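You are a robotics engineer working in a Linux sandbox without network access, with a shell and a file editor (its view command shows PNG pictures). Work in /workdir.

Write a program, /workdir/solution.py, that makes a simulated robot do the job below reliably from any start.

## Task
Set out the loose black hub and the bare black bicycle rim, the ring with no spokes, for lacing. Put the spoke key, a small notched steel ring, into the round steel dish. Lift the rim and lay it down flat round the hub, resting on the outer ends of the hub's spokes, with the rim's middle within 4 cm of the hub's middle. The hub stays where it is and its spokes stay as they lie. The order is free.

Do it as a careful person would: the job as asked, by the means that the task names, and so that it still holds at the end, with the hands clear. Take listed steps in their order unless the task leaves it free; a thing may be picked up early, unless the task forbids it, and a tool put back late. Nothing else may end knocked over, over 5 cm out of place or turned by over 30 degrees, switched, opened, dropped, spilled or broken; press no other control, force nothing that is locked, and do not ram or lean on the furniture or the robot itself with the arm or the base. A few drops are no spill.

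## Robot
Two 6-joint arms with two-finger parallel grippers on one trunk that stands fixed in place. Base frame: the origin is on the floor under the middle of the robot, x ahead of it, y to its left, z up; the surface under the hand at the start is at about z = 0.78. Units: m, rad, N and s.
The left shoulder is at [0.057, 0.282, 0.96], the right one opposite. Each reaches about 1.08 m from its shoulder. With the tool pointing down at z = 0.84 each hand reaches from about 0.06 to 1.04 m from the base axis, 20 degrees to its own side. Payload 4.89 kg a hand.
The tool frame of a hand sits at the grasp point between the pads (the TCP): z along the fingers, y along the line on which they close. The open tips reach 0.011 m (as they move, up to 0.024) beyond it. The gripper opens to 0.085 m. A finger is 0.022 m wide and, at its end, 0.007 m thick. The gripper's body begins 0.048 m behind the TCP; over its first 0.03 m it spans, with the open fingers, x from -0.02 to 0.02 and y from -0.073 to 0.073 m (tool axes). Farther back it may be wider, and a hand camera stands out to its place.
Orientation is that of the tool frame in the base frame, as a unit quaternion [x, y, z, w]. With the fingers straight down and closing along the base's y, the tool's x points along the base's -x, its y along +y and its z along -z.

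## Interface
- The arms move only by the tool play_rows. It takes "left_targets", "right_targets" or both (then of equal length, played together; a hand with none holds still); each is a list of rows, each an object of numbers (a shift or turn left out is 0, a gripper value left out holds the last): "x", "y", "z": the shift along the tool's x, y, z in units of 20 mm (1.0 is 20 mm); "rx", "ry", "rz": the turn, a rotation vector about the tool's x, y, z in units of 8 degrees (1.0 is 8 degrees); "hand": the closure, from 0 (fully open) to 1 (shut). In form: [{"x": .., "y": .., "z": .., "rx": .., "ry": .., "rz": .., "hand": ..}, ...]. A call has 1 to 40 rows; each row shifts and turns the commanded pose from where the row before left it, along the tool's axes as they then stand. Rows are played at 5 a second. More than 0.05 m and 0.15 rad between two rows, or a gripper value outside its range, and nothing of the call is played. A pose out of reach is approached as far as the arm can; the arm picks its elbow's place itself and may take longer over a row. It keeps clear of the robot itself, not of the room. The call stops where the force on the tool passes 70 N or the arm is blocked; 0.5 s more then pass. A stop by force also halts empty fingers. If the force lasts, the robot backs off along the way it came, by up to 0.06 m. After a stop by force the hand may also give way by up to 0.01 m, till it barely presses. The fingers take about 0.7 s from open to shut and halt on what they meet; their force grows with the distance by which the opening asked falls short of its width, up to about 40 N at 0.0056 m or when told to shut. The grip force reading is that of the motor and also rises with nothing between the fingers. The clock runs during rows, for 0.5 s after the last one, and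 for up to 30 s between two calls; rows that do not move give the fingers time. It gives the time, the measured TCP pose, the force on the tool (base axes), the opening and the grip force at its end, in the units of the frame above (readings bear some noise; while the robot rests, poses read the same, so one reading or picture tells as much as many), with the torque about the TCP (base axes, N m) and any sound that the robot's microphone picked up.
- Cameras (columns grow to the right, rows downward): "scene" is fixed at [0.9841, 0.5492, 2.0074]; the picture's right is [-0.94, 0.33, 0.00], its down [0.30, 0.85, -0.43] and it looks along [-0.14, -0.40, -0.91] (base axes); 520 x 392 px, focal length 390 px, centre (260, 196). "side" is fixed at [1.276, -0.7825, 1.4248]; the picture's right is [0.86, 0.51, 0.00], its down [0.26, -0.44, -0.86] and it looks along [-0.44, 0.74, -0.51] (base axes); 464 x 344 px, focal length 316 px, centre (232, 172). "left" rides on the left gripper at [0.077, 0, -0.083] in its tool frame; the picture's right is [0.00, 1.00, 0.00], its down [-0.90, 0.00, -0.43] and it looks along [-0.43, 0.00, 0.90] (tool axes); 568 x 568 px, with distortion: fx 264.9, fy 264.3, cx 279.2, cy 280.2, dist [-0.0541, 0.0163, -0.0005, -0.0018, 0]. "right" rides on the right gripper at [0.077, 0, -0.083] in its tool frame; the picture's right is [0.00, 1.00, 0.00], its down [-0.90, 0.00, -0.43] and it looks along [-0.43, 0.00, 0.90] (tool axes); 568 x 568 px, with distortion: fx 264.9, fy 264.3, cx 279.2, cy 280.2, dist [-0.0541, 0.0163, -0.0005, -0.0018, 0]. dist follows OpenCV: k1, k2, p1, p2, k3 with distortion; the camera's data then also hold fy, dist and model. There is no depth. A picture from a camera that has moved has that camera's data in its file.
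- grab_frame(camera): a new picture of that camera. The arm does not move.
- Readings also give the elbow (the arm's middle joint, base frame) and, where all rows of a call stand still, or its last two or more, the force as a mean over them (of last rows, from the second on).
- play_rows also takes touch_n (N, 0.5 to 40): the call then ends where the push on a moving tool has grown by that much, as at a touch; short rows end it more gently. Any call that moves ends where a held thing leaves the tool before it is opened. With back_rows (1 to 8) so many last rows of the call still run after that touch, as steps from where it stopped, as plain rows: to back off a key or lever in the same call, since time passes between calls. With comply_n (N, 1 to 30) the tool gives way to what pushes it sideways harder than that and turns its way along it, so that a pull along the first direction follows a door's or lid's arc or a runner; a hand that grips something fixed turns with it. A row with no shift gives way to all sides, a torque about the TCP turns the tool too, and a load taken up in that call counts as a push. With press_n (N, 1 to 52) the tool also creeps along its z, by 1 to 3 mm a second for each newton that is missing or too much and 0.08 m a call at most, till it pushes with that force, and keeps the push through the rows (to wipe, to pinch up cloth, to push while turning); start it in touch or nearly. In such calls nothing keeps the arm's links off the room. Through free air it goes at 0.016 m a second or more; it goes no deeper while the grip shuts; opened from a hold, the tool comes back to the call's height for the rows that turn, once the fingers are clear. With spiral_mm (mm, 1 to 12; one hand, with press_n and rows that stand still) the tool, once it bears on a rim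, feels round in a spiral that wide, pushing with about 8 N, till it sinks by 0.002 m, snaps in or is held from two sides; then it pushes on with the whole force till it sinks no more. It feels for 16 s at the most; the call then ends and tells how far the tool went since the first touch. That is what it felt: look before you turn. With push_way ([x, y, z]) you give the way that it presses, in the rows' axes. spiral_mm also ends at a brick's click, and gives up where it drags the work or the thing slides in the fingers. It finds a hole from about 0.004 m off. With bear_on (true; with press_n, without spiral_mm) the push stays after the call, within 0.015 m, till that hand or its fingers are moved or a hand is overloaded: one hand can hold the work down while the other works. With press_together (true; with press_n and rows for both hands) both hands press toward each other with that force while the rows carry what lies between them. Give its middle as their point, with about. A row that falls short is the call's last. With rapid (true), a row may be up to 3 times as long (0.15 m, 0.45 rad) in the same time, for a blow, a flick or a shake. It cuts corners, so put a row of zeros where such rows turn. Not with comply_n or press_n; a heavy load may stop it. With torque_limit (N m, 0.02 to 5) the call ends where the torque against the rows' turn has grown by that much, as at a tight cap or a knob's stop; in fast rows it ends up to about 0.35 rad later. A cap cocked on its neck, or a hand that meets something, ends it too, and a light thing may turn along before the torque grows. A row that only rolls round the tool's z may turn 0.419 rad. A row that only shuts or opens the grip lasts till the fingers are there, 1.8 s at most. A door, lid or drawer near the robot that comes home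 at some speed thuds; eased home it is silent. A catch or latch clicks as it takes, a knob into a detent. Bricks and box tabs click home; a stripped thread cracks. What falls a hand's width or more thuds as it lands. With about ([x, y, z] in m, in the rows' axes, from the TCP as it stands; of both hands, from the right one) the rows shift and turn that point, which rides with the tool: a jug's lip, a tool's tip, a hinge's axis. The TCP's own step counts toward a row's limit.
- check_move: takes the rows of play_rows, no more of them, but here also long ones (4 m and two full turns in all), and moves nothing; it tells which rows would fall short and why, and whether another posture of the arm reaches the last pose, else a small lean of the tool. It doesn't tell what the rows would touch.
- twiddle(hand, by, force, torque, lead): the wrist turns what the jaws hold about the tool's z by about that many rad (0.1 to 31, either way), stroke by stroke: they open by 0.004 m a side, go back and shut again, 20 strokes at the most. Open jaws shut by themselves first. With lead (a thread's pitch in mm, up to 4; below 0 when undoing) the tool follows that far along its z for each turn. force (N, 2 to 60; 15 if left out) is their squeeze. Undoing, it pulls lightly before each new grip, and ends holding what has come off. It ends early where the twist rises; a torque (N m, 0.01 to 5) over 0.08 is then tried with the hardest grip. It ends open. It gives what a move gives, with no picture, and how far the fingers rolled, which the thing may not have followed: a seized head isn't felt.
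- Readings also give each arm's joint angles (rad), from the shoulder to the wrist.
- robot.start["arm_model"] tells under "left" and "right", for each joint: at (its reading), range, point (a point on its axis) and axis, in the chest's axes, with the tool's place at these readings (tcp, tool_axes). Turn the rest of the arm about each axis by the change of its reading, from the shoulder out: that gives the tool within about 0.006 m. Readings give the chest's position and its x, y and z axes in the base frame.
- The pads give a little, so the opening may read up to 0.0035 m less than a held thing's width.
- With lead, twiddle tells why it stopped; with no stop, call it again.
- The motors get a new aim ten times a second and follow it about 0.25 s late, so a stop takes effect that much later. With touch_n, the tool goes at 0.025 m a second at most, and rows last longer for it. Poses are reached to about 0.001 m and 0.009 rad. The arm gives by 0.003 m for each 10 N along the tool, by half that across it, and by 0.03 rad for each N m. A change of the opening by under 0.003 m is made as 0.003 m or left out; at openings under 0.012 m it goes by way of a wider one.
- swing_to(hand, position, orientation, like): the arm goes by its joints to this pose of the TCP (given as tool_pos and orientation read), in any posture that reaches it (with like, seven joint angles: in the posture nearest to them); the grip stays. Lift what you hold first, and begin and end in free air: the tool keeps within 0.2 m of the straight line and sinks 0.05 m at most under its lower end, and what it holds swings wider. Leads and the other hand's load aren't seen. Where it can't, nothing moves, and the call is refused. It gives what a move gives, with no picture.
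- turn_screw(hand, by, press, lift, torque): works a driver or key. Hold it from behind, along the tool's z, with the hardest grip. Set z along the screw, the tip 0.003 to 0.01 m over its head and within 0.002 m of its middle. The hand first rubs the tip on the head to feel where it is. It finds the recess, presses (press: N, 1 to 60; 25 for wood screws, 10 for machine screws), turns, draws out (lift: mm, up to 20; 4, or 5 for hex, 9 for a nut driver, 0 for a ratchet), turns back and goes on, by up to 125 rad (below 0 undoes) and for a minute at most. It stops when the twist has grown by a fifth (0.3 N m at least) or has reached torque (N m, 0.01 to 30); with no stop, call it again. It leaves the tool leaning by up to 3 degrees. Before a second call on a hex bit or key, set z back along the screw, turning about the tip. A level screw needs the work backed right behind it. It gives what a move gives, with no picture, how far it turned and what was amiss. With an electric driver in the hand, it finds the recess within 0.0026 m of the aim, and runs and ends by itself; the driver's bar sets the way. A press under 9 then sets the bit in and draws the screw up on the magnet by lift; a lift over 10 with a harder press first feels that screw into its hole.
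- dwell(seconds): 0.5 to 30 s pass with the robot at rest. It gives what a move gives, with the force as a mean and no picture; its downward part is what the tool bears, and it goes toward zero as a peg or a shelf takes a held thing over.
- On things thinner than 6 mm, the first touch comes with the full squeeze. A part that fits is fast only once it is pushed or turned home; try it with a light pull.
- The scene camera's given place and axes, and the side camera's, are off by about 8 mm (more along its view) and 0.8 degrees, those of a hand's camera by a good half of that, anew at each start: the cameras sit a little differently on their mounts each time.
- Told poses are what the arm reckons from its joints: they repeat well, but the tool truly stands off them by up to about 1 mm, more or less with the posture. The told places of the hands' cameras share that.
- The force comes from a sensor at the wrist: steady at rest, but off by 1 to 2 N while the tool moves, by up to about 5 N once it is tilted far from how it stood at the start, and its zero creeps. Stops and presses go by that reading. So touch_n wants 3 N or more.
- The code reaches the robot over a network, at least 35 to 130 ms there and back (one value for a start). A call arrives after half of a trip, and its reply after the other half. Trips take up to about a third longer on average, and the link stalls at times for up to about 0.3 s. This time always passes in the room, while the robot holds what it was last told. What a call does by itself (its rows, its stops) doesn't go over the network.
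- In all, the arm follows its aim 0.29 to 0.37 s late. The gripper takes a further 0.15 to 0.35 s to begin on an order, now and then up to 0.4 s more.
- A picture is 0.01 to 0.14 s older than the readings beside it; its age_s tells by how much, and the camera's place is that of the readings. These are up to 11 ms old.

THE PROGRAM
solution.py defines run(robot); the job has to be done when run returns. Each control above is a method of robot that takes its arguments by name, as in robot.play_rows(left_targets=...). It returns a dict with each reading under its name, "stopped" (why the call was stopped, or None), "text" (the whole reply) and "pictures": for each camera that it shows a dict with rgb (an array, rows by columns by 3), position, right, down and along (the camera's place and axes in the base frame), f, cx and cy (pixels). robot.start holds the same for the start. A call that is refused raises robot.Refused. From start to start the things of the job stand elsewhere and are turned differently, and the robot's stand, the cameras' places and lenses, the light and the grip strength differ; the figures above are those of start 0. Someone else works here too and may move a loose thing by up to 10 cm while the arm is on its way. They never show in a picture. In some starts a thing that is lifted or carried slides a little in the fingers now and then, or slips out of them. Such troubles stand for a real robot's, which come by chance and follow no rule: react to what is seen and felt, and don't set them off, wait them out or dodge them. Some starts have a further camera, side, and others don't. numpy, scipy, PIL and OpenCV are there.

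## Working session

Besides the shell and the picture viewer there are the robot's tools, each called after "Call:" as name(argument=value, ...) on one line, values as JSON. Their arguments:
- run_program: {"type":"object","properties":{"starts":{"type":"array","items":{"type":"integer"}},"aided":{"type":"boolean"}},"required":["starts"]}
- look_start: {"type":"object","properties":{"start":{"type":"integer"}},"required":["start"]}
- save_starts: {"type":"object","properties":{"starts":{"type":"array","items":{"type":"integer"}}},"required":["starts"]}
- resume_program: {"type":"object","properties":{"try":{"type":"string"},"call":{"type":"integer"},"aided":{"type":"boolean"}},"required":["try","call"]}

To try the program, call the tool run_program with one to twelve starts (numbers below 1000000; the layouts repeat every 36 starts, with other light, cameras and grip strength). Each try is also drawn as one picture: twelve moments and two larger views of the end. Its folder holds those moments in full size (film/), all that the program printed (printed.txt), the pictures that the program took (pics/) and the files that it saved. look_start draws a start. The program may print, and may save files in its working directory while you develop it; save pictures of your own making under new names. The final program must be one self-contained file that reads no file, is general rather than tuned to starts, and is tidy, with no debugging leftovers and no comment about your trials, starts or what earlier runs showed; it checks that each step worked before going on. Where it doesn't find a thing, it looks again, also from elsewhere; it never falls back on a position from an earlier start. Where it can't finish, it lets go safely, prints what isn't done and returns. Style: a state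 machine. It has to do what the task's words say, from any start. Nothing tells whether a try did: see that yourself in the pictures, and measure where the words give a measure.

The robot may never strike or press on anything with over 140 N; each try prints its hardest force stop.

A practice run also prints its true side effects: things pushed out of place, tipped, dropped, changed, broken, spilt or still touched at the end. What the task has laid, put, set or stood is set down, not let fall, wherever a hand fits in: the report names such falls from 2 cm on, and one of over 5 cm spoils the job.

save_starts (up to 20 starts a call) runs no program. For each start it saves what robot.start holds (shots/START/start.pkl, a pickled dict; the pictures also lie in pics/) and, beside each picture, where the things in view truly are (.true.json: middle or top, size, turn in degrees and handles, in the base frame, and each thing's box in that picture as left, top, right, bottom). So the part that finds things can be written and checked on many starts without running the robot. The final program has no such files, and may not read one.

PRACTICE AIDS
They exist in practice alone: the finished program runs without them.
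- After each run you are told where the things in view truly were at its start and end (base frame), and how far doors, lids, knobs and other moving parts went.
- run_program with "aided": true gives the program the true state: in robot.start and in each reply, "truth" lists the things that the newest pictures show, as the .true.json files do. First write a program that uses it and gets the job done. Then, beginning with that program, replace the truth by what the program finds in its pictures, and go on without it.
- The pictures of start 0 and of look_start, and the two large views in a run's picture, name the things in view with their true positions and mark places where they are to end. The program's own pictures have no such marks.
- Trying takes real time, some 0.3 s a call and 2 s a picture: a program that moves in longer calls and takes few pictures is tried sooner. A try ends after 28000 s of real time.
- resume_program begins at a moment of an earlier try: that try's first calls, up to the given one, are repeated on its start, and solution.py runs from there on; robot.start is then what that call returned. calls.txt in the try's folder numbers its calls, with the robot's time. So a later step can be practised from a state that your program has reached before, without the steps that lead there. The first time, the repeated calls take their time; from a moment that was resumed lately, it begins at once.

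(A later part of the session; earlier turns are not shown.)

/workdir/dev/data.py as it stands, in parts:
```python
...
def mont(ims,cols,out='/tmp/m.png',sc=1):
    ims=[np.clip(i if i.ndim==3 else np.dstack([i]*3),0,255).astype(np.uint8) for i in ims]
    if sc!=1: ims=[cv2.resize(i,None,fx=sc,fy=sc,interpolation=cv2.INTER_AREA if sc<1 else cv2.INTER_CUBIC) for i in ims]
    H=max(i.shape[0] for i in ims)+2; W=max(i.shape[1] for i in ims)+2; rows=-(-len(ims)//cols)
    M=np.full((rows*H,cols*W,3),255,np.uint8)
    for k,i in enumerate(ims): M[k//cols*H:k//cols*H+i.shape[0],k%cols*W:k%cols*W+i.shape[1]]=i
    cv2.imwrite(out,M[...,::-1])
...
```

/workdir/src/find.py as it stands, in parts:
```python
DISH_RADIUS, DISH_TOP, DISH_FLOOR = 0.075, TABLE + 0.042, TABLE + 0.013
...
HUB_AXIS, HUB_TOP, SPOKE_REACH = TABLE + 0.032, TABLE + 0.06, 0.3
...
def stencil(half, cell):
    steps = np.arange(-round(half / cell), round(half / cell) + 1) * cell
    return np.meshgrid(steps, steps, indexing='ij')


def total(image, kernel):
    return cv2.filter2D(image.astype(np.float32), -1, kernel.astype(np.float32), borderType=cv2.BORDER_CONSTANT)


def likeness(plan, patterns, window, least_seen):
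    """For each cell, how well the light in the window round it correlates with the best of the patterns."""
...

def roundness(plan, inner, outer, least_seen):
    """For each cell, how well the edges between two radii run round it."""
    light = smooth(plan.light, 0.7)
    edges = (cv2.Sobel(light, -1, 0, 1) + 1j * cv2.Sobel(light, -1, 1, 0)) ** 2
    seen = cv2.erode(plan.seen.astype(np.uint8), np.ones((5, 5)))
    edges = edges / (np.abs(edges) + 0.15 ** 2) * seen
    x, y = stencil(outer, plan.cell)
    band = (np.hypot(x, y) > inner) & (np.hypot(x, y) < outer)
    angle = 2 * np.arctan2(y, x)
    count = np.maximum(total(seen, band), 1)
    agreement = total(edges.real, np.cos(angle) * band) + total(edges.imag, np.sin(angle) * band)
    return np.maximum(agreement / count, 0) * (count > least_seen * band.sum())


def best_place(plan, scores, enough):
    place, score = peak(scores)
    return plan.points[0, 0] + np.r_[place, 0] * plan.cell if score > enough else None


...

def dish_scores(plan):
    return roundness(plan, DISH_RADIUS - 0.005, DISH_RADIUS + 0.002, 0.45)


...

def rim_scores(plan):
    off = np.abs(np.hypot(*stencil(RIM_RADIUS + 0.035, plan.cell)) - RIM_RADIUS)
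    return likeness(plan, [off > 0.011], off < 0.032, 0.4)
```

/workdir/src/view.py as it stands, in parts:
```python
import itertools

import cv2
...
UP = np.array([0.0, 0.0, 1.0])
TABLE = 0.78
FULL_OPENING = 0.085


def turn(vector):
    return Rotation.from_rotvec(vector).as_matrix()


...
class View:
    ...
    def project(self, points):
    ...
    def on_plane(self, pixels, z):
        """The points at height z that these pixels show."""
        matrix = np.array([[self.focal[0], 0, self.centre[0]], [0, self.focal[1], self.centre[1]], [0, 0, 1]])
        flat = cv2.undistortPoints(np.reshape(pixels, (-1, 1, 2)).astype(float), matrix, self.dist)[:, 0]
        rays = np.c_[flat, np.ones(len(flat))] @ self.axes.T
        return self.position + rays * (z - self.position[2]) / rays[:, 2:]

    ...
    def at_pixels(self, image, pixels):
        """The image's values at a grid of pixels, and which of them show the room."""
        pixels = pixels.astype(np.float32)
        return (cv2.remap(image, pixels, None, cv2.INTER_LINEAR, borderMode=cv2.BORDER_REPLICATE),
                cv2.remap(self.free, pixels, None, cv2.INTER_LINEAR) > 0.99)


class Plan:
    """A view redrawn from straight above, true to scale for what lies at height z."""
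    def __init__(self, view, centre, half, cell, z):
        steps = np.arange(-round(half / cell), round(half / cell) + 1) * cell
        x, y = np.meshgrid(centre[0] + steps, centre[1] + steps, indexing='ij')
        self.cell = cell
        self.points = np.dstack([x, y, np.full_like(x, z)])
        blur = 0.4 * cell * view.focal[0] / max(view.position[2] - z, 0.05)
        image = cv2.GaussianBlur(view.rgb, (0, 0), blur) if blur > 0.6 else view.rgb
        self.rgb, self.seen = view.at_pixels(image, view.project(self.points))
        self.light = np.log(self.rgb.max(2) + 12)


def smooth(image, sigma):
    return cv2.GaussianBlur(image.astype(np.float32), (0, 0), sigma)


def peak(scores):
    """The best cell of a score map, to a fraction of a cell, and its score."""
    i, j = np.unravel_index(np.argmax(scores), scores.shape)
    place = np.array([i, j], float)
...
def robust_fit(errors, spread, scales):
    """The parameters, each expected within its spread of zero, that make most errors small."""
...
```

```bash
cd /workdir && python3 - <<'EOF'
s=open('src/find.py').read()
i=s.index('def roundness'); j=s.index('def best_place')
s=s[:i]+'''def grain(plan):
    """The direction of the edges, as complex numbers of twice its angle, and the cells where it is known."""
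    light = smooth(plan.light, 0.7)
    edges = (cv2.Sobel(light, -1, 0, 1) + 1j * cv2.Sobel(light, -1, 1, 0)) ** 2
    seen = cv2.erode(plan.seen.astype(np.uint8), np.ones((5, 5)))
    return edges / (np.abs(edges) + 0.15 ** 2) * seen, seen


def circling(edges, seen, window, least_seen):
    """For each cell, how well the edges in the window run round it (1) rather than towards it (-1)."""
    x, y = stencil(len(window) // 2, 1)
    angle = 2 * np.arctan2(y, x)
    count = np.maximum(total(seen, window), 1)
    agreement = total(edges.real, np.cos(angle) * window) + total(edges.imag, np.sin(angle) * window)
    return agreement / count * (count > least_seen * window.sum())


def roundness(plan, inner, outer, least_seen):
    radius = np.hypot(*stencil(outer, plan.cell))
    return np.maximum(circling(*grain(plan), (radius > inner) & (radius < outer), least_seen), 0)


'''+s[j:]
i=s.index('def dish_scores'); j=s.index('def rim_scores')
s=s[:i]+'''def dish_scores(view, centre, half, ls=0.5):
    lip, foot = (Plan(view, centre, half, 0.0015, z) for z in (DISH_TOP, TABLE + 0.003))
    a = roundness(lip, DISH_RADIUS - 0.005, DISH_RADIUS + 0.002, ls)
    b = roundness(foot, 0.059, 0.067, ls)
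    return lip, a, b


def hub_scores(plan):
    x, y = stencil(0.2, plan.cell)
    edges, seen = grain(plan)
    middle = (slice(len(x) // 4, -(len(x) // 4)),) * 2
    A, B = [], []
    for angle in np.radians(range(0, 180, 9)):
        along, side = np.abs(x * np.cos(angle) + y * np.sin(angle)), y * np.cos(angle) - x * np.sin(angle)
        across = np.abs(side)
        barrel = (along < 0.046) & (across < 0.011)
        flanges = (np.abs(along - 0.033) < 0.009) & (across < 0.022)
        axle = (along > 0.066) & (along < 0.09) & (across < 0.005)
        window = (along < 0.097) & (across < 0.026)
        shape = likeness(plan, [~(barrel | flanges | axle)[middle]], window[middle], 0.8)
        fan = (across > 0.06) & (np.hypot(x, y) < 0.2) & (along < 0.03 + 0.3 * across)
        spokes = np.minimum(*(-circling(edges, seen, fan & (side * sign > 0), 0.3) for sign in (-1, 1)))
        A.append(np.sqrt(shape * np.maximum(spokes, 0)))
    return np.max(A, 0)


'''+s[j:]
open('src/find.py','w').write(s)
EOF
cat > /tmp/t.py <<'EOF'
import sys,time; sys.path[:0]=['/workdir/dev','/workdir/src']
from data import *; from view import *
exec(open('/workdir/src/find.py').read())
D=pickle.load(open('/tmp/D.pkl','rb'))
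def ev(pl,S,c,rad):
    d=norm(pl.points[...,:2]-np.array(c[:2]),axis=2); near=d<rad
    pt,t=peak(S*near); pf,f=peak(S*(d>4*rad))
    P=lambda p:(pl.points[0,0]+np.r_[p,0]*pl.cell)[:2]
    return t,norm(P(pt)-c[:2])*1e3,f,P(pf)
R={k:[] for k in('dish','hub')}
t0=time.time()
for r,V in D:
    for tag,h,v,T,now in V:
        if tag in('rimover','rimdown','set','rimup','rimdone','keyup','rimcarried','keydown','key0.86','key0.95'): continue
        ctr=v.on_plane(v.centre-[0,110],TABLE)[0]; H=v.position[2]-TABLE
        pl,a,b=dish_scores(v,ctr,.35); R['dish'].append((r[-7:],tag,h[0],*ev(pl,np.sqrt(a*b),T['steel parts dish']['centre'],.015),'steel parts dish' in now))
        pl=Plan(v,ctr,.35,0.003,HUB_AXIS); R['hub'].append((r[-7:],tag,h[0],*ev(pl,hub_scores(pl),T['spoked rear hub']['centre'],.015),'spoked rear hub' in now))
print(time.time()-t0)
pickle.dump(R,open('/tmp/R.pkl','wb'))
for k,L in R.items():
    print('==',k)
    for key in sorted({l[1:3] for l in L}):
        S=[l for l in L if l[1:3]==key]; t=[l for l in S if l[3]>0.05 and l[-1]]
        print(' ',*key,np.round(sorted(l[3] for l in t),2)[:8],'err %.1f'%max([l[4] for l in t if l[3]>.4]+[0]),'false %.2f'%max(l[5] for l in S))
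EOF
python3 /tmp/t.py
```

```text
109.60945129394531
== dish
  c0 l [] err 0.0 false 0.47
  c0 r [0.52 0.6  0.62 0.62 0.63 0.65 0.68 0.71] err 2.5 false 0.55
  c1 l [] err 0.0 false 0.27
  c1 r [0.53 0.6  0.62 0.64 0.65 0.66 0.68 0.7 ] err 2.7 false 0.37
  c2 l [0.43] err 12.8 false 0.31
  c2 r [0.53 0.54 0.56 0.59 0.59 0.65 0.67] err 3.5 false 0.33
  c3 l [] err 0.0 false 0.41
  c3 r [0.53 0.56 0.56 0.6  0.6  0.63] err 7.1 false 0.44
  dishtop r [0.64 0.64 0.65 0.66 0.66 0.68] err 2.3 false 0.27
  final l [] err 0.0 false 0.33
  hubtop l [] err 0.0 false 0.33
  hubview l [] err 0.0 false 0.29
  keydone r [0.65 0.68] err 0.7 false 0.47
  keylow r [] err 0.0 false 0.23
  keyover r [0.54 0.55 0.59] err 1.0 false 0.28
  keytop r [0.73] err 1.3 false 0.34
  lookout r [0.61 0.62 0.63 0.63 0.68] err 2.3 false 0.36
  lost r [0.66] err 0.3 false 0.23
  rimview l [] err 0.0 false 0.34
  survey l [] err 0.0 false 0.37
  survey r [0.56 0.62] err 1.4 false 0.54
== hub
  c0 l [0.44 0.56 0.57 0.58 0.58 0.58 0.62 0.63] err 12.5 false 0.46
  c0 r [] err 0.0 false 0.30
  c1 l [0.4  0.48 0.56 0.57 0.57 0.58 0.59 0.62] err 12.4 false 0.46
  c1 r [] err 0.0 false 0.27
  c2 l [0.25 0.35 0.54 0.55 0.55 0.58 0.63 0.65] err 12.5 false 0.44
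  c2 r [] err 0.0 false 0.27
  c3 l [0.55 0.55 0.55 0.55 0.6  0.61] err 12.2 false 0.42
  c3 r [] err 0.0 false 0.39
  dishtop r [] err 0.0 false 0.31
  final l [0.6  0.6  0.63 0.63 0.64 0.64 0.64 0.64] err 7.4 false 0.42
  hubtop l [0.67 0.67 0.67 0.68 0.69 0.69] err 1.8 false 0.37
  hubview l [0.68 0.69] err 1.2 false 0.34
  keydone r [] err 0.0 false 0.24
  keylow r [] err 0.0 false 0.39
  keyover r [] err 0.0 false 0.19
  keytop r [] err 0.0 false 0.34
  lookout r [0.33 0.45 0.5  0.56 0.61 0.63] err 12.5 false 0.41
  lost r [0.17] err 0.0 false 0.29
  rimview l [] err 0.0 false 0.49
  survey l [0.62 0.62] err 3.3 false 0.43
  survey r [] err 0.0 false 0.26
```

```bash
cd /workdir && cat > src/find.py <<'EOF'
def stencil(half, cell):
    steps = np.arange(-round(half / cell), round(half / cell) + 1) * cell
    return np.meshgrid(steps, steps, indexing='ij')


def total(image, kernel):
    return cv2.filter2D(image.astype(np.float32), -1, kernel.astype(np.float32), borderType=cv2.BORDER_CONSTANT)


def likeness(plan, patterns, window, least_seen):
    """For each cell, how well the light in the window round it correlates with the best of the patterns."""
    light = (plan.light - plan.light.mean()) * plan.seen
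    count = np.maximum(total(plan.seen, window), 1)
    mean = total(light, window) / count
    variance = np.maximum(total(light ** 2, window) / count - mean ** 2, 0) + 0.03 ** 2
    best = np.zeros_like(mean)
    for pattern in patterns:
        pattern = smooth(pattern, 0.7)
        level = total(plan.seen, pattern * window) / count
        spread = np.maximum(total(plan.seen, pattern ** 2 * window) / count - level ** 2, 1e-3)
        best = np.maximum(best, (total(light, pattern * window) / count - mean * level) / np.sqrt(variance * spread))
    return best * (count > least_seen * window.sum())


def circling(plan, window, least_seen):
    """For each cell, how well the edges in the window run round it (1) rather than towards it (-1)."""
    edges, seen = plan.edges
    x, y = stencil(len(window) // 2, 1)
    angle = 2 * np.arctan2(y, x)
    count = np.maximum(total(seen, window), 1)
    agreement = total(edges.real, np.cos(angle) * window) + total(edges.imag, np.sin(angle) * window)
    return agreement / count * (count > least_seen * window.sum())


def roundness(plan, inner, outer, least_seen):
    radius = np.hypot(*stencil(outer, plan.cell))
    return np.maximum(circling(plan, (radius > inner) & (radius < outer), least_seen), 0)


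def best_place(plan, scores):
    place, score = peak(scores)
    return plan.points[0, 0] + np.r_[place, 0] * plan.cell, score


def find_key(view, near, within, floor=TABLE):
    """The likeliest place of a ring with a round hole and eight dark notches, and its score."""
    plan = Plan(view, near, within + KEY_RADIUS, 0.001, floor + KEY_HEIGHT)
    x, y = stencil(KEY_RADIUS, plan.cell)
    radius, angle = np.hypot(x, y), np.arctan2(y, x)
    faces = [np.abs((angle + phase) % (np.pi / 4) - np.pi / 8) * radius > 0.0015 for phase in np.radians(range(0, 45, 5))]
    notches = likeness(plan, faces, (radius > 0.0145) & (radius < 0.0195), 0.6)
    return best_place(plan, np.sqrt(notches * roundness(plan, KEY_HOLE - 0.0015, KEY_HOLE + 0.0015, 0.6)))


def find_dish(view, near, within, least_seen=0.7):
    """The likeliest place of a round lip over a round floor, and its score."""
    lip, foot = (Plan(view, near, within + DISH_RADIUS, 0.0015, z) for z in (DISH_TOP, TABLE + 0.003))
    scores = roundness(lip, DISH_RADIUS - 0.005, DISH_RADIUS + 0.002, least_seen) * roundness(foot, 0.059, 0.067, least_seen)
    return best_place(lip, np.sqrt(scores))


def find_hub(view, near, within):
    """The likeliest place of a dark barrel with a fan of spokes on either side, and its score."""
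    plan = Plan(view, near, within + 0.12, 0.003, HUB_AXIS)
    x, y = stencil(0.2, plan.cell)
    scores = []
    for angle in np.radians(range(0, 180, 9)):
        along, side = np.abs(x * np.cos(angle) + y * np.sin(angle)), y * np.cos(angle) - x * np.sin(angle)
        across = np.abs(side)
        barrel = (along < 0.046) & (across < 0.011)
        flanges = (np.abs(along - 0.033) < 0.009) & (across < 0.022)
        axle = (along > 0.066) & (along < 0.09) & (across < 0.005)
        shape = likeness(plan, [~(barrel | flanges | axle)], (along < 0.097) & (across < 0.026), 0.8)
        fan = (across > 0.06) & (np.hypot(x, y) < 0.2) & (along < 0.03 + 0.3 * across)
        spokes = np.minimum(*(-circling(plan, fan & (side * sign > 0), 0.3) for sign in (-1, 1)))
        scores.append(np.sqrt(shape * np.maximum(spokes, 0)))
    return best_place(plan, np.max(scores, 0))


def find_rim(view, near, within):
    """The likeliest middle of a thin dark ring of the rim's size, and its score."""
    plan = Plan(view, near, within + RIM_RADIUS, 0.005, MAT + RIM_HEIGHT / 2 + 0.005)
    off = np.abs(np.hypot(*stencil(RIM_RADIUS + 0.035, plan.cell)) - RIM_RADIUS)
    return best_place(plan, likeness(plan, [off > 0.011], off < 0.032, 0.4))


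class Rim:
    """The rim's pose: its middle, and its tilt as a rotation vector."""

    def __init__(self, middle, tilt=(0, 0)):
        self.middle, self.tilt = np.array(middle), np.array(tilt)
        self.axes = turn(np.r_[tilt, 0])

    def points(self, bearings, out=0.0, up=0.0):
        """Points of the wall; bearings count from the side facing the robot towards the left."""
        ring = np.stack([-np.cos(bearings), np.sin(bearings), np.zeros_like(bearings)], -1)
        return self.middle + (ring * (RIM_RADIUS + out) + UP * up) @ self.axes.T

    def outline(self, view, bearings, normals):
        """Where the wall's two outlines lie in the picture, measured along the normals."""
        corners = [np.sum(view.project(self.points(bearings, out * RIM_WALL, up * RIM_HEIGHT)) * normals, 1)
                   for out, up in RIM_SECTION]
        return np.min(corners, 0), np.max(corners, 0)

    def sight(self, view, within):
        """Seek the dark wall across its expected course: bearings, normals, places, metres a pixel, share found."""
        bearings = np.radians(np.arange(0, 360, 2.0))
        pixels = view.project(self.points(bearings))
        course = view.project(self.points(bearings + 0.01)) - pixels
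        normals = course[:, ::-1] * [1, -1] / np.maximum(norm(course, axis=1, keepdims=True), 1e-9)
        scale = norm(self.points(bearings) - view.position, axis=1) / view.focal[0]
        low, high = self.outline(view, bearings, normals)
        shifts = np.linspace(-within, within, 41) / scale[:, None]
        light = smooth(np.log(view.rgb.max(2) + 12), 0.8)
        steps, seen = [], True
        for edge, outward in ((low, -1.5), (high, 1.5)):
            offsets = (edge - np.sum(pixels * normals, 1))[:, None] + shifts
            (outside, clear), (inside, _) = (
                view.at_pixels(light, pixels[:, None] + (offsets + extra)[..., None] * normals[:, None])
                for extra in (outward, -outward))
            steps.append(np.maximum(outside - inside, 0))
            seen = seen & clear[:, 20]
        contrast = np.sqrt(steps[0] * steps[1])
        places = (low + high) / 2 + shifts[np.arange(len(shifts)), contrast.argmax(1)]
        found = seen & (contrast.max(1) > 0.12)
        return (bearings[found], normals[found], places[found], scale[found]), found.sum() / max(seen.sum(), 10)

    def fitted(self, views, spread):
        """This pose refined on the views, and the least share of the visible wall that agrees with it."""
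        rim = self
        for within in (spread, spread / 2, 0.008, 0.005):
            sights = [rim.sight(view, within)[0] for view in views]

            def errors(change):
                trial = Rim(rim.middle + change[:3], rim.tilt + change[3:])
                gaps = [(np.mean(trial.outline(view, bearings, normals), 0) - places) * scale
                        for view, (bearings, normals, places, scale) in zip(views, sights)]
                lowest = trial.middle[2] - RIM_HEIGHT / 2 - RIM_RADIUS * np.hypot(norm(trial.tilt), 0.004)
                return np.concatenate(gaps + [np.full(10, 0.3 * (lowest - MAT))])

            change = robust_fit(errors, [within, within, within / 2, 2 * within, 2 * within], np.geomspace(within / 2, 0.001, 5))
            rim = Rim(rim.middle + change[:3], rim.tilt + change[3:])
        return rim, min(rim.sight(view, 0.003)[1] for view in views)
EOF
python3 - <<'EOF'
s=open('/workdir/src/view.py').read()
s=s.replace("import itertools\n","import functools\nimport itertools\n")
s=s.replace('''TABLE = 0.78
FULL_OPENING = 0.085
''','''HANDS = ('left', 'right')
FULL_OPENING = 0.085

TABLE = 0.78
MAT = TABLE + 0.004
DISH_RADIUS, DISH_TOP, DISH_FLOOR = 0.075, TABLE + 0.042, TABLE + 0.013
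KEY_RADIUS, KEY_HOLE, KEY_HEIGHT = 0.02, 0.0105, 0.009
HUB_AXIS, HUB_TOP, SPOKE_REACH = TABLE + 0.032, TABLE + 0.06, 0.3
RIM_RADIUS, RIM_WALL, RIM_HEIGHT = 0.28, 0.014, 0.03
RIM_SECTION = ((-0.5, -0.5), (-0.5, 0.5), (0.5, -0.5), (0.5, 0.5))
''')
s=s.replace('''        self.light = np.log(self.rgb.max(2) + 12)
''','''        self.light = np.log(self.rgb.max(2) + 12)

    @functools.cached_property
    def edges(self):
        """The edges' directions, as complex numbers of twice their angle, and the cells where they are known."""
        light = smooth(self.light, 0.7)
        edges = (cv2.Sobel(light, -1, 0, 1) + 1j * cv2.Sobel(light, -1, 1, 0)) ** 2
        seen = cv2.erode(self.seen.astype(np.uint8), np.ones((5, 5)))
        return edges / (np.abs(edges) + 0.15 ** 2) * seen, seen
''')
open('/workdir/src/view.py','w').write(s)
EOF
cat > /tmp/t.py <<'EOF'
import sys,time; sys.path[:0]=['/workdir/dev','/workdir/src']
from data import *; from view import *
exec(open('/workdir/src/find.py').read())
D=pickle.load(open('/tmp/D.pkl','rb')); ims=[]
def draw(v,rim):
    im=v.rgb.copy()*1.3; b=np.radians(np.arange(0,360,4.))
    for o,u in RIM_SECTION:
        for p in v.project(rim.points(b,o*RIM_WALL,u*RIM_HEIGHT)): 
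            if 0<=p[0]<567 and 0<=p[1]<567: im[int(p[1]+.5),int(p[0]+.5)]=(0,255,0) if u>0 else (255,0,255)
    return im
for r,V in D[:6]:
    far=None
    for i,(tag,h,v,T,now) in enumerate(V):
        t=T['bicycle rim']; c=np.array(t['centre']); t0=time.time()
        if tag in('rimview','final'):
            p,s=find_rim(v,[.85,.25],.4); rim,q=Rim(p).fitted([v],.03); far=v; last=rim
            print(r[-7:],tag,'s %.2f q %.2f'%(s,q),((rim.middle-c)*1e3).round(1),np.degrees(rim.tilt).round(1),t['tilt'],'%.1fs'%(time.time()-t0))
        if tag in('rimover','rimdown') and h=='right' and '25' in r or tag=='rimover' and h=='right':
            vs=[V[i-1][2],v]; rim,q=last.fitted(vs,.012); r2,q2=last.fitted(vs+[far],.012)
            print(r[-7:],tag,'       q %.2f'%q,((rim.middle-c)*1e3).round(1),np.degrees(rim.tilt).round(1),'| q %.2f'%q2,((r2.middle-c)*1e3).round(1),np.degrees(r2.tilt).round(1))
            if '25' in r and tag=='rimover': ims+=[draw(x,Rim(c)) for x in vs+[far]]
mont(ims,3,sc=.95)
EOF
python3 /tmp/t.py
```

```text
_start0 rimview s 0.71 q 0.96 [-1.2 -0.   2.2] [0. 0.] 0 0.2s
_start0 rimover        q 0.87 [-6.4  0.4  1.3] [ 0.1 -0.3] | q 0.84 [-1.2 -0.4  1.9] [0.2 0.1]
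_start0 final s 0.77 q 0.97 [-5.4 -0.7 -6.5] [-0.  -0.1] 1 0.1s
start13 rimview s 0.73 q 0.94 [-2.7 -0.8  2.6] [-0.1  0.3] 0 0.1s
start13 rimover        q 0.94 [-5.9 -0.4  0.3] [ 0.1 -0.2] | q 0.91 [-2.7 -1.2  2.2] [0.1 0.3]
start13 final s 0.78 q 1.00 [ 2.  -8.2 -8.3] [-0.1  0.1] 1 0.1s
_start2 rimview s 0.72 q 0.96 [-1.4 -1.   3.3] [-0.3  0.2] 0 0.1s
_start2 rimover        q 0.94 [-5.8 -0.7  2. ] [ 0.3 -0.5] | q 0.94 [-1.5 -0.4  3.4] [-0.4  0.2]
_start2 final s 0.72 q 0.94 [-3.8 -3.3  3.2] [-0.2  0.4] 0 0.1s
_start2 rimview s 0.71 q 0.95 [-1.8 -1.   3.2] [-0.3  0.2] 0 0.1s
_start2 rimover        q 0.91 [-6.4 -0.6  1.7] [ 0.2 -0.5] | q 0.77 [-1.8 -0.7  3.1] [-0.3  0.1]
_start2 final s 0.56 q 0.98 [-1.7 -2.   5.4] [1.  4.6] 4 0.1s
_start2 rimview s 0.67 q 0.98 [2.7 1.5 3. ] [0.1 4.7] 4 0.1s
_start2 rimover        q 0.45 [-5.   0.1  0.8] [1.1 4.1] | q 0.61 [0.9 1.2 3.3] [0.2 4.3]
_start2 final s 0.77 q 1.00 [  3.3 -10.2  -9.8] [-0.1 -0.1] 1 0.1s
start25 rimview s 0.71 q 0.95 [-1.1 -0.3  2.9] [-0.   0.1] 0 0.1s
start25 rimover        q 0.79 [-5.   0.6  2.3] [ 0.1 -0.7] | q 0.88 [-1.2 -0.6  2.5] [0. 0.]
start25 rimdown        q 0.75 [0.3 0.3 0.4] [-0.1 -0. ] | q 0.85 [-1.1 -0.5  2.5] [0. 0.]
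start25 final s 0.76 q 1.00 [ 2.5 -7.3 -8.1] [-0.1 -0.2] 1 0.1s
_start5 rimview s 0.74 q 0.95 [11.4  0.4  0.8] [-0.5  2.4] 0 0.1s
_start5 rimover        q 0.85 [-4.9 -0.3 -0.1] [ 0.2 -0. ] | q 0.45 [8.8 3.6 0. ] [-1.3  1.7]
_start5 final s 0.72 q 0.94 [-4.  -1.7  3.3] [0.  0.3] 0 0.1s
_start5 rimview s 0.73 q 0.94 [-7.4 -0.8  2.6] [ 0.1 -0.8] 0 0.1s
_start5 rimover        q 0.96 [-6.1  0.2  0.8] [ 0.4 -0. ] | q 0.85 [-6.6 -0.3  2.4] [-0.1 -0.6]
_start5 final s 0.71 q 0.91 [-3.2 -1.5  2.6] [-0.   0.2] 0 0.1s
_start5 rimview s 0.72 q 0.96 [-6.5 -1.   2.8] [ 0.2 -0.8] 0 0.1s
_start5 rimover        q 0.85 [-4.6  0.3  0.2] [ 0.3 -0.1] | q 0.81 [-5.7 -0.5  2.8] [ 0.  -0.6]
_start5 final s 0.73 q 0.94 [-3.4 -2.3  3.1] [-0.   0.3] 0 0.1s
_start5 rimview s 0.72 q 0.94 [-6.5 -1.5  2.6] [ 0.  -0.7] 0 0.1s
_start5 rimover        q 0.89 [-5.1 -0.5  0.1] [ 0.2 -0.1] | q 0.92 [-6.4 -0.9  2.5] [-0.1 -0.6]
_start5 final s 0.79 q 1.00 [-2.6 -8.  -8.9] [-0.6 -1.9] 1 0.1s
_start7 rimview s 0.76 q 0.95 [-6.9 -0.9  2.3] [-0.3 -0.7] 0 0.1s
_start7 rimover        q 0.76 [-6.1 -1.3  1.5] [-0.  -0.2] | q 0.80 [-6.6 -1.3  2.3] [-0.1 -0.6]
_start7 final s 0.77 q 0.97 [-2.8  0.1  3.7] [-0.   0.4] 0 0.1s
_start7 rimview s 0.78 q 0.98 [-4.8  1.7  2.7] [-0.8 -0.3] 0 0.1s
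_start7 rimover        q 0.88 [-4.4 -0.6  1.7] [ 0.2 -0.3] | q 0.92 [-4.7 -0.7  2.1] [-0.2 -0.5]
_start7 final s 0.80 q 0.99 [-1.2 -6.3 -9. ] [-0.7 -1.2] 1 0.1s
```

View /tmp/m.png

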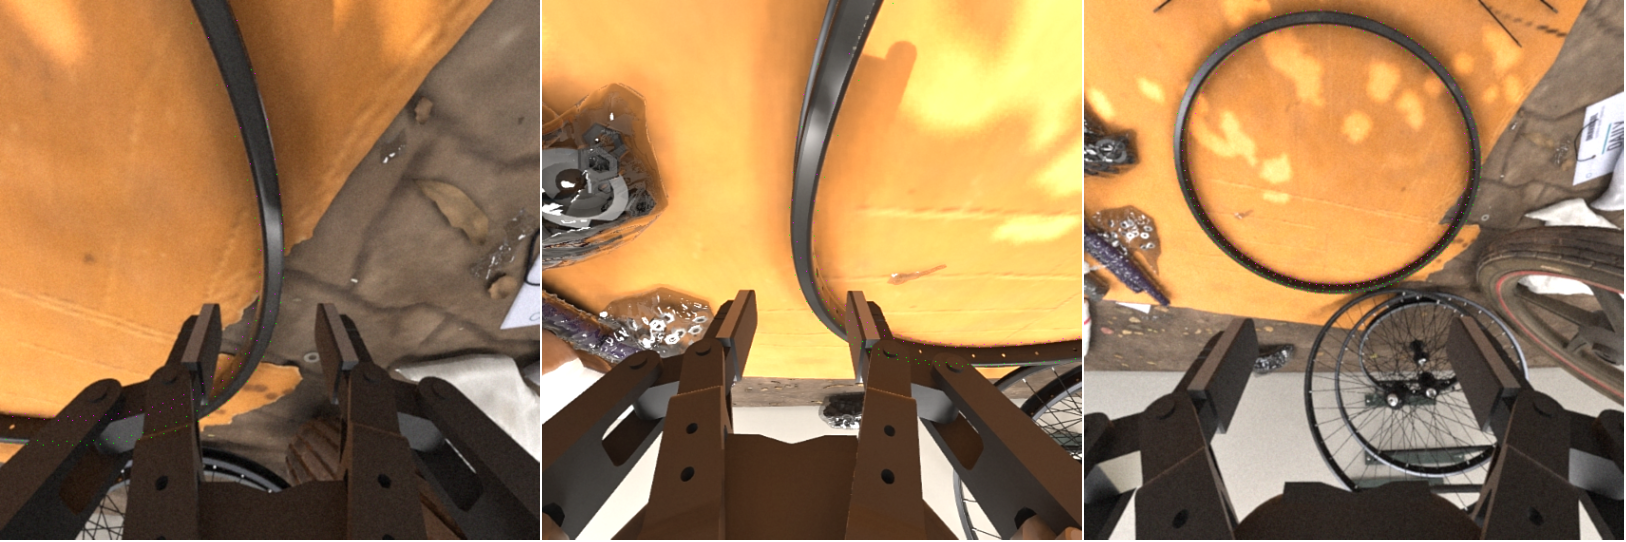

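```bash
cd /workdir && cat > /tmp/t.py <<'EOF'
import sys,time; sys.path[:0]=['/workdir/dev','/workdir/src']
from data import *; from view import *
exec(open('/workdir/src/find.py').read())
D=pickle.load(open('/tmp/D.pkl','rb')); S={}
for r,V in D[:6]:
    for i,(tag,h,v,T,now) in enumerate(V):
        t=T['bicycle rim']; c=np.array(t['centre'])
        if tag not in('rimview','rimover','hubtop','final','c0') or t['tilt']>0 or c[2]>.8: continue
        rim=Rim(c); b=np.radians(np.arange(0,360,2.)); P=rim.points(b); tan=rim.points(b+.001)-P; tan/=norm(tan,axis=1)[:,None]
        out=(P-c)/RIM_RADIUS; n=np.cross(tan,P-v.position); n/=norm(n,axis=1)[:,None]
        light=smooth(np.log(v.rgb.max(2)+12),.6); ds=np.arange(0.003,0.024,0.0002)
        for sg in(1,-1):
            px=v.project(P[:,None]+sg*n[:,None]*ds[:,None]); L,ok=v.at_pixels(light,px); L=np.exp(L)
            g=L[:,4:]-L[:,:-4]; k=g.argmax(1); good=ok.all(1)&(L[:,-1]>1.8*L.min(1))
            psi=np.degrees(np.arctan2(sg*n[:,2],sg*np.sum(n*out,1)))
            for a,d in zip(psi[good],ds[k[good]+2]): S.setdefault((int(np.round(a/15)*15),tag=='rimover'),[]).append(d)
for k in sorted(S):
    a=np.radians(k[0])
    if len(S[k])>15: print(k,len(S[k]),'%.1f'%(np.median(S[k])*1e3),'box %.1f'%(abs(np.cos(a))*7+abs(np.sin(a))*15))
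ims=[]
for r,V in D[:3]:
    for tag,h,v,T,now in V[::-1]:
        if tag=='final':
            rim,q=Rim(T['bicycle rim']['centre']).fitted([v],.02); im=v.rgb.copy()
            for R,col in((Rim(T['bicycle rim']['centre']),(0,255,0)),(rim,(255,0,255))):
                for p in v.project(R.points(np.radians(np.arange(0,360,3.)))): im[int(p[1]+.5),int(p[0]+.5)]=col
            ims.append(im[30:400,100:470]); break
mont(ims,3,sc=1.4)
EOF
python3 /tmp/t.py | paste - - - -
```

```text
(-180, False) 199 4.8 box 7.0	(-180, True) 98 5.0 box 7.0	(-165, False) 466 5.6 box 10.6	(-165, True) 43 5.8 box 10.6
(-150, False) 479 10.0 box 13.6	(-135, False) 1058 13.0 box 15.6	(-120, False) 72 14.0 box 16.5	(-105, True) 181 15.8 box 16.3
(-45, False) 187 15.4 box 15.6	(-30, False) 214 13.6 box 13.6	(-15, False) 515 10.8 box 10.6	(-15, True) 65 8.0 box 10.6
(0, False) 422 8.4 box 7.0	(0, True) 217 7.2 box 7.0	(15, False) 425 10.0 box 10.6	(15, True) 73 11.0 box 10.6
(30, False) 432 13.4 box 13.6	(30, True) 81 13.6 box 13.6	(45, False) 822 15.2 box 15.6	(45, True) 21 15.6 box 15.6
(60, False) 52 16.6 box 16.5	(75, True) 65 15.8 box 16.3	(135, False) 145 11.6 box 15.6	(150, False) 188 10.0 box 13.6
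(165, False) 356 7.2 box 10.6	(165, True) 77 7.0 box 10.6	(180, False) 231 5.8 box 7.0	(180, True) 191 5.8 box 7.0
```

View /tmp/m.png

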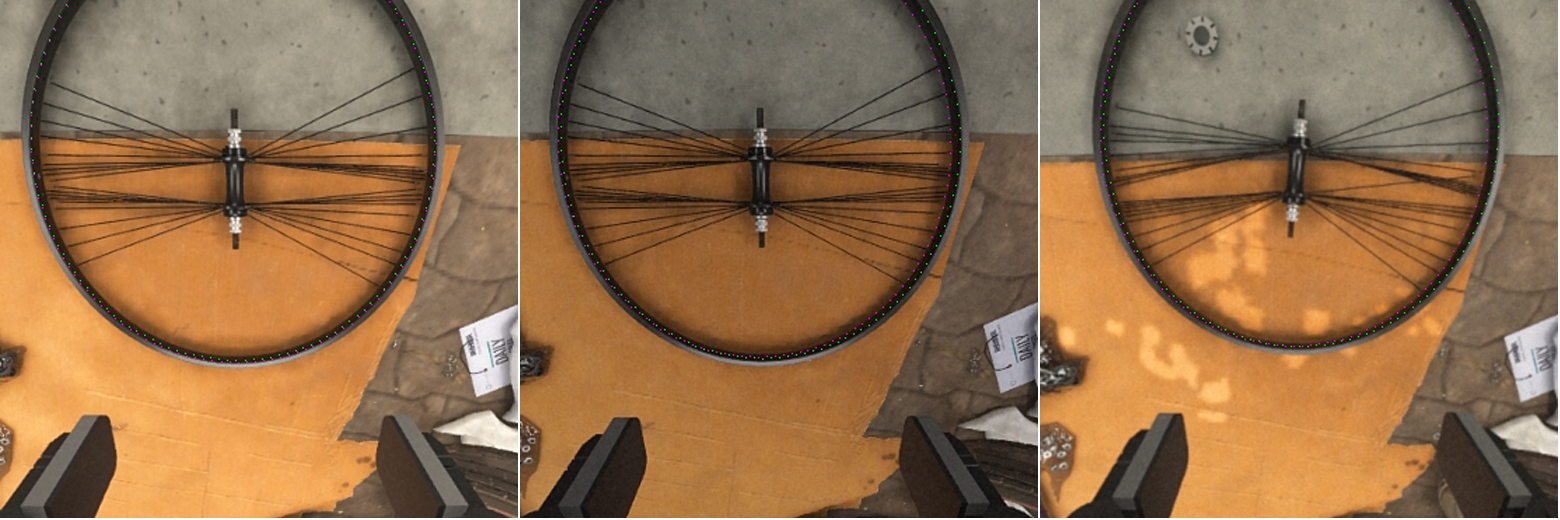

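```bash
cd /workdir && python3 - <<'EOF'
s=open('src/view.py').read()
s=s.replace('''RIM_SECTION = ((-0.5, -0.5), (-0.5, 0.5), (0.5, -0.5), (0.5, 0.5))
''','''RIM_INSIDE = ((-0.003, -0.0145), (-0.0055, -0.005), (-0.0055, 0.005), (-0.003, 0.0145))
RIM_OUTSIDE = ((0.007, -0.015), (0.007, 0.015))
''').replace("RIM_RADIUS, RIM_WALL, RIM_HEIGHT = 0.28, 0.014, 0.03","RIM_RADIUS, RIM_HEIGHT = 0.28, 0.03")
open('src/view.py','w').write(s)
s=open('src/find.py').read()
i=s.index("    def outline(")
s=s[:i]+'''    def outline(self, view, bearings, normals, section=RIM_INSIDE + RIM_OUTSIDE):
        """Where the two outlines of a part of the wall lie in the picture, measured along the normals."""
        corners = [np.sum(view.project(self.points(bearings, *corner)) * normals, 1) for corner in section]
        return np.array([np.min(corners, 0), np.max(corners, 0)])

    def sight(self, view, within):
        """Seek the wall across its expected course; give the sightings and their share of the visible wall."""
        bearings = np.radians(np.arange(0, 360, 2.0))
        points = self.points(bearings)
        pixels = view.project(points)
        course = view.project(self.points(bearings + 0.01)) - pixels
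        normals = course[:, ::-1] * [1, -1] / np.maximum(norm(course, axis=1, keepdims=True), 1e-9)
        scale = norm(points - view.position, axis=1) / view.focal[0]
        shifts = np.linspace(-within, within, 41) / scale[:, None]
        light = smooth(np.log(view.rgb.max(2) + 12), 0.8)

        def light_at(places):
            offsets = (places - np.sum(pixels * normals, 1))[:, None] + shifts
            return view.at_pixels(light, pixels[:, None] + offsets[..., None] * normals[:, None])

        # The top of the wall may shine as bright as the table; the side that faces the camera is always dark.
        whole = self.outline(view, bearings, normals)
        from_inside = np.sum((view.position - points) * (points - self.middle), 1) < 0
        side = np.where(from_inside, *(self.outline(view, bearings, normals, part) for part in (RIM_INSIDE, RIM_OUTSIDE)))
        contrast, seen = 1, True
        for i, outward in enumerate((-1.5, 1.5)):
            steps = [np.maximum(light_at(edge + outward)[0] - light_at(edge - outward)[0], 0) for edge in (whole[i], side[i])]
            contrast = contrast * np.sqrt(steps[0] + steps[1] * (np.abs(whole[i] - side[i]) > 2)[:, None])
            seen = seen & light_at(whole[i] + outward)[1][:, 20]
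        places = whole.mean(0) + shifts[np.arange(len(shifts)), contrast.argmax(1)]
        found = seen & (contrast.max(1) > 0.15)
        return (bearings[found], normals[found], places[found], scale[found]), found.sum() / max(seen.sum(), 10)

'''+s[s.index("    def fitted("):]
s=s.replace("np.mean(trial.outline(view, bearings, normals), 0)","trial.outline(view, bearings, normals).mean(0)")
open('src/find.py','w').write(s)
EOF
cat > /tmp/t.py <<'EOF'
import sys,time; sys.path[:0]=['/workdir/dev','/workdir/src']
from data import *; from view import *
exec(open('/workdir/src/find.py').read())
D=pickle.load(open('/tmp/D.pkl','rb')); ims=[]
f=lambda r,c:'%s%s'%(((r.middle-c)*1e3).round().astype(int),np.degrees(r.tilt).round(1))
for r,V in D[:6]:
    far=None; o=''
    for i,(tag,h,v,T,now) in enumerate(V):
        t=T['bicycle rim']; c=np.array(t['centre']); t0=time.time()
        if tag in('rimview','final'):
            p,s=find_rim(v,[.85,.25],.4); rim,q=Rim(p).fitted([v],.03); far=v; last=rim
            o+=' | %s q%.2f %s t%d'%(tag[:3],q,f(rim,c),t['tilt'])
            if tag=='final': print(r[-2:],o); o=''
        if tag=='rimover' and h=='right':
            vs=[V[i-1][2],v]; r2,q2=last.fitted(vs+[far],.012); r3,q3=Rim(last.middle+[.04,0,0],last.tilt).fitted(vs+[far],.012); q4=min(Rim(c+[.04,0,0]).sight(x,.008)[1] for x in vs)
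            o+=' | over q%.2f %s off: %.2f %.2f'%(q2,f(r2,c),q3,q4)
EOF
python3 /tmp/t.py
```

```text
t0  | rim q1.00 [0 0 1][-0.   0.2] t0 | over q0.81 [0 0 1][-0.1  0.3] off: 0.26 0.71 | fin q1.00 [ 2  2 -1][-0.4 -0.3] t1
13  | rim q1.00 [-1 -1  1][-0.2  0.4] t0 | over q0.85 [-1 -1  1][-0.2  0.5] off: 0.30 0.58 | fin q1.00 [1 0 0][-0.5 -0.5] t1
t2  | rim q1.00 [-1 -2  2][-0.3  0.1] t0 | over q0.89 [ 0 -1  2][-0.4  0.2] off: 0.54 0.57 | fin q1.00 [-2 -3  4][-0.4  0.8] t0
t2  | rim q1.00 [-1 -1  2][-0.3  0.1] t0 | over q0.88 [-1  0  2][-0.5  0.2] off: 0.61 0.51 | fin q0.97 [-1 -2  3][0.8 4.1] t4
t2  | rim q1.00 [0 0 0][0.4 3.8] t4 | over q1.00 [-1  0  0][0.4 3.5] off: 1.00 0.60 | fin q1.00 [ 4 -5  0][0.5 0.1] t1
25  | rim q1.00 [0 0 1][-0.2 -0. ] t0 | over q0.80 [0 0 1][-0.3  0.1] off: 0.12 0.55 | fin q1.00 [ 2 -2  1][ 0.4 -0.7] t1
t5  | rim q1.00 [-2 -1  0][-0.2 -0.2] t0 | over q0.93 [-1 -1  0][-0.3  0.1] off: 0.41 0.62 | fin q1.00 [-2 -2  4][-0.1  0.9] t0
t5  | rim q1.00 [-2 -1  0][-0.2 -0.2] t0 | over q0.89 [-2  0  0][-0.3  0. ] off: 0.30 0.54 | fin q1.00 [-2 -1  4][-0.2  0.9] t0
t5  | rim q1.00 [-1  0  0][-0.2 -0.3] t0 | over q0.81 [-1  0  0][-0.2 -0.1] off: 0.48 0.45 | fin q1.00 [-2 -2  4][-0.2  0.9] t0
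t5  | rim q1.00 [-2 -1  0][-0.2 -0.3] t0 | over q0.85 [-1 -1  0][-0.3  0. ] off: 0.44 0.62 | fin q1.00 [ 0 -3  1][ 0.3 -0.7] t1
t7  | rim q1.00 [-2 -1  0][-0.3 -0.1] t0 | over q0.88 [-2 -1  0][-0.3 -0. ] off: 0.68 0.64 | fin q1.00 [-1  0  4][-0.2  0.8] t0
t7  | rim q1.00 [-1 -1  0][-0.3 -0.2] t0 | over q0.88 [-1  0  0][-0.4  0. ] off: 0.72 0.63 | fin q1.00 [ 1 -2  0][ 0.4 -0.6] t1
```

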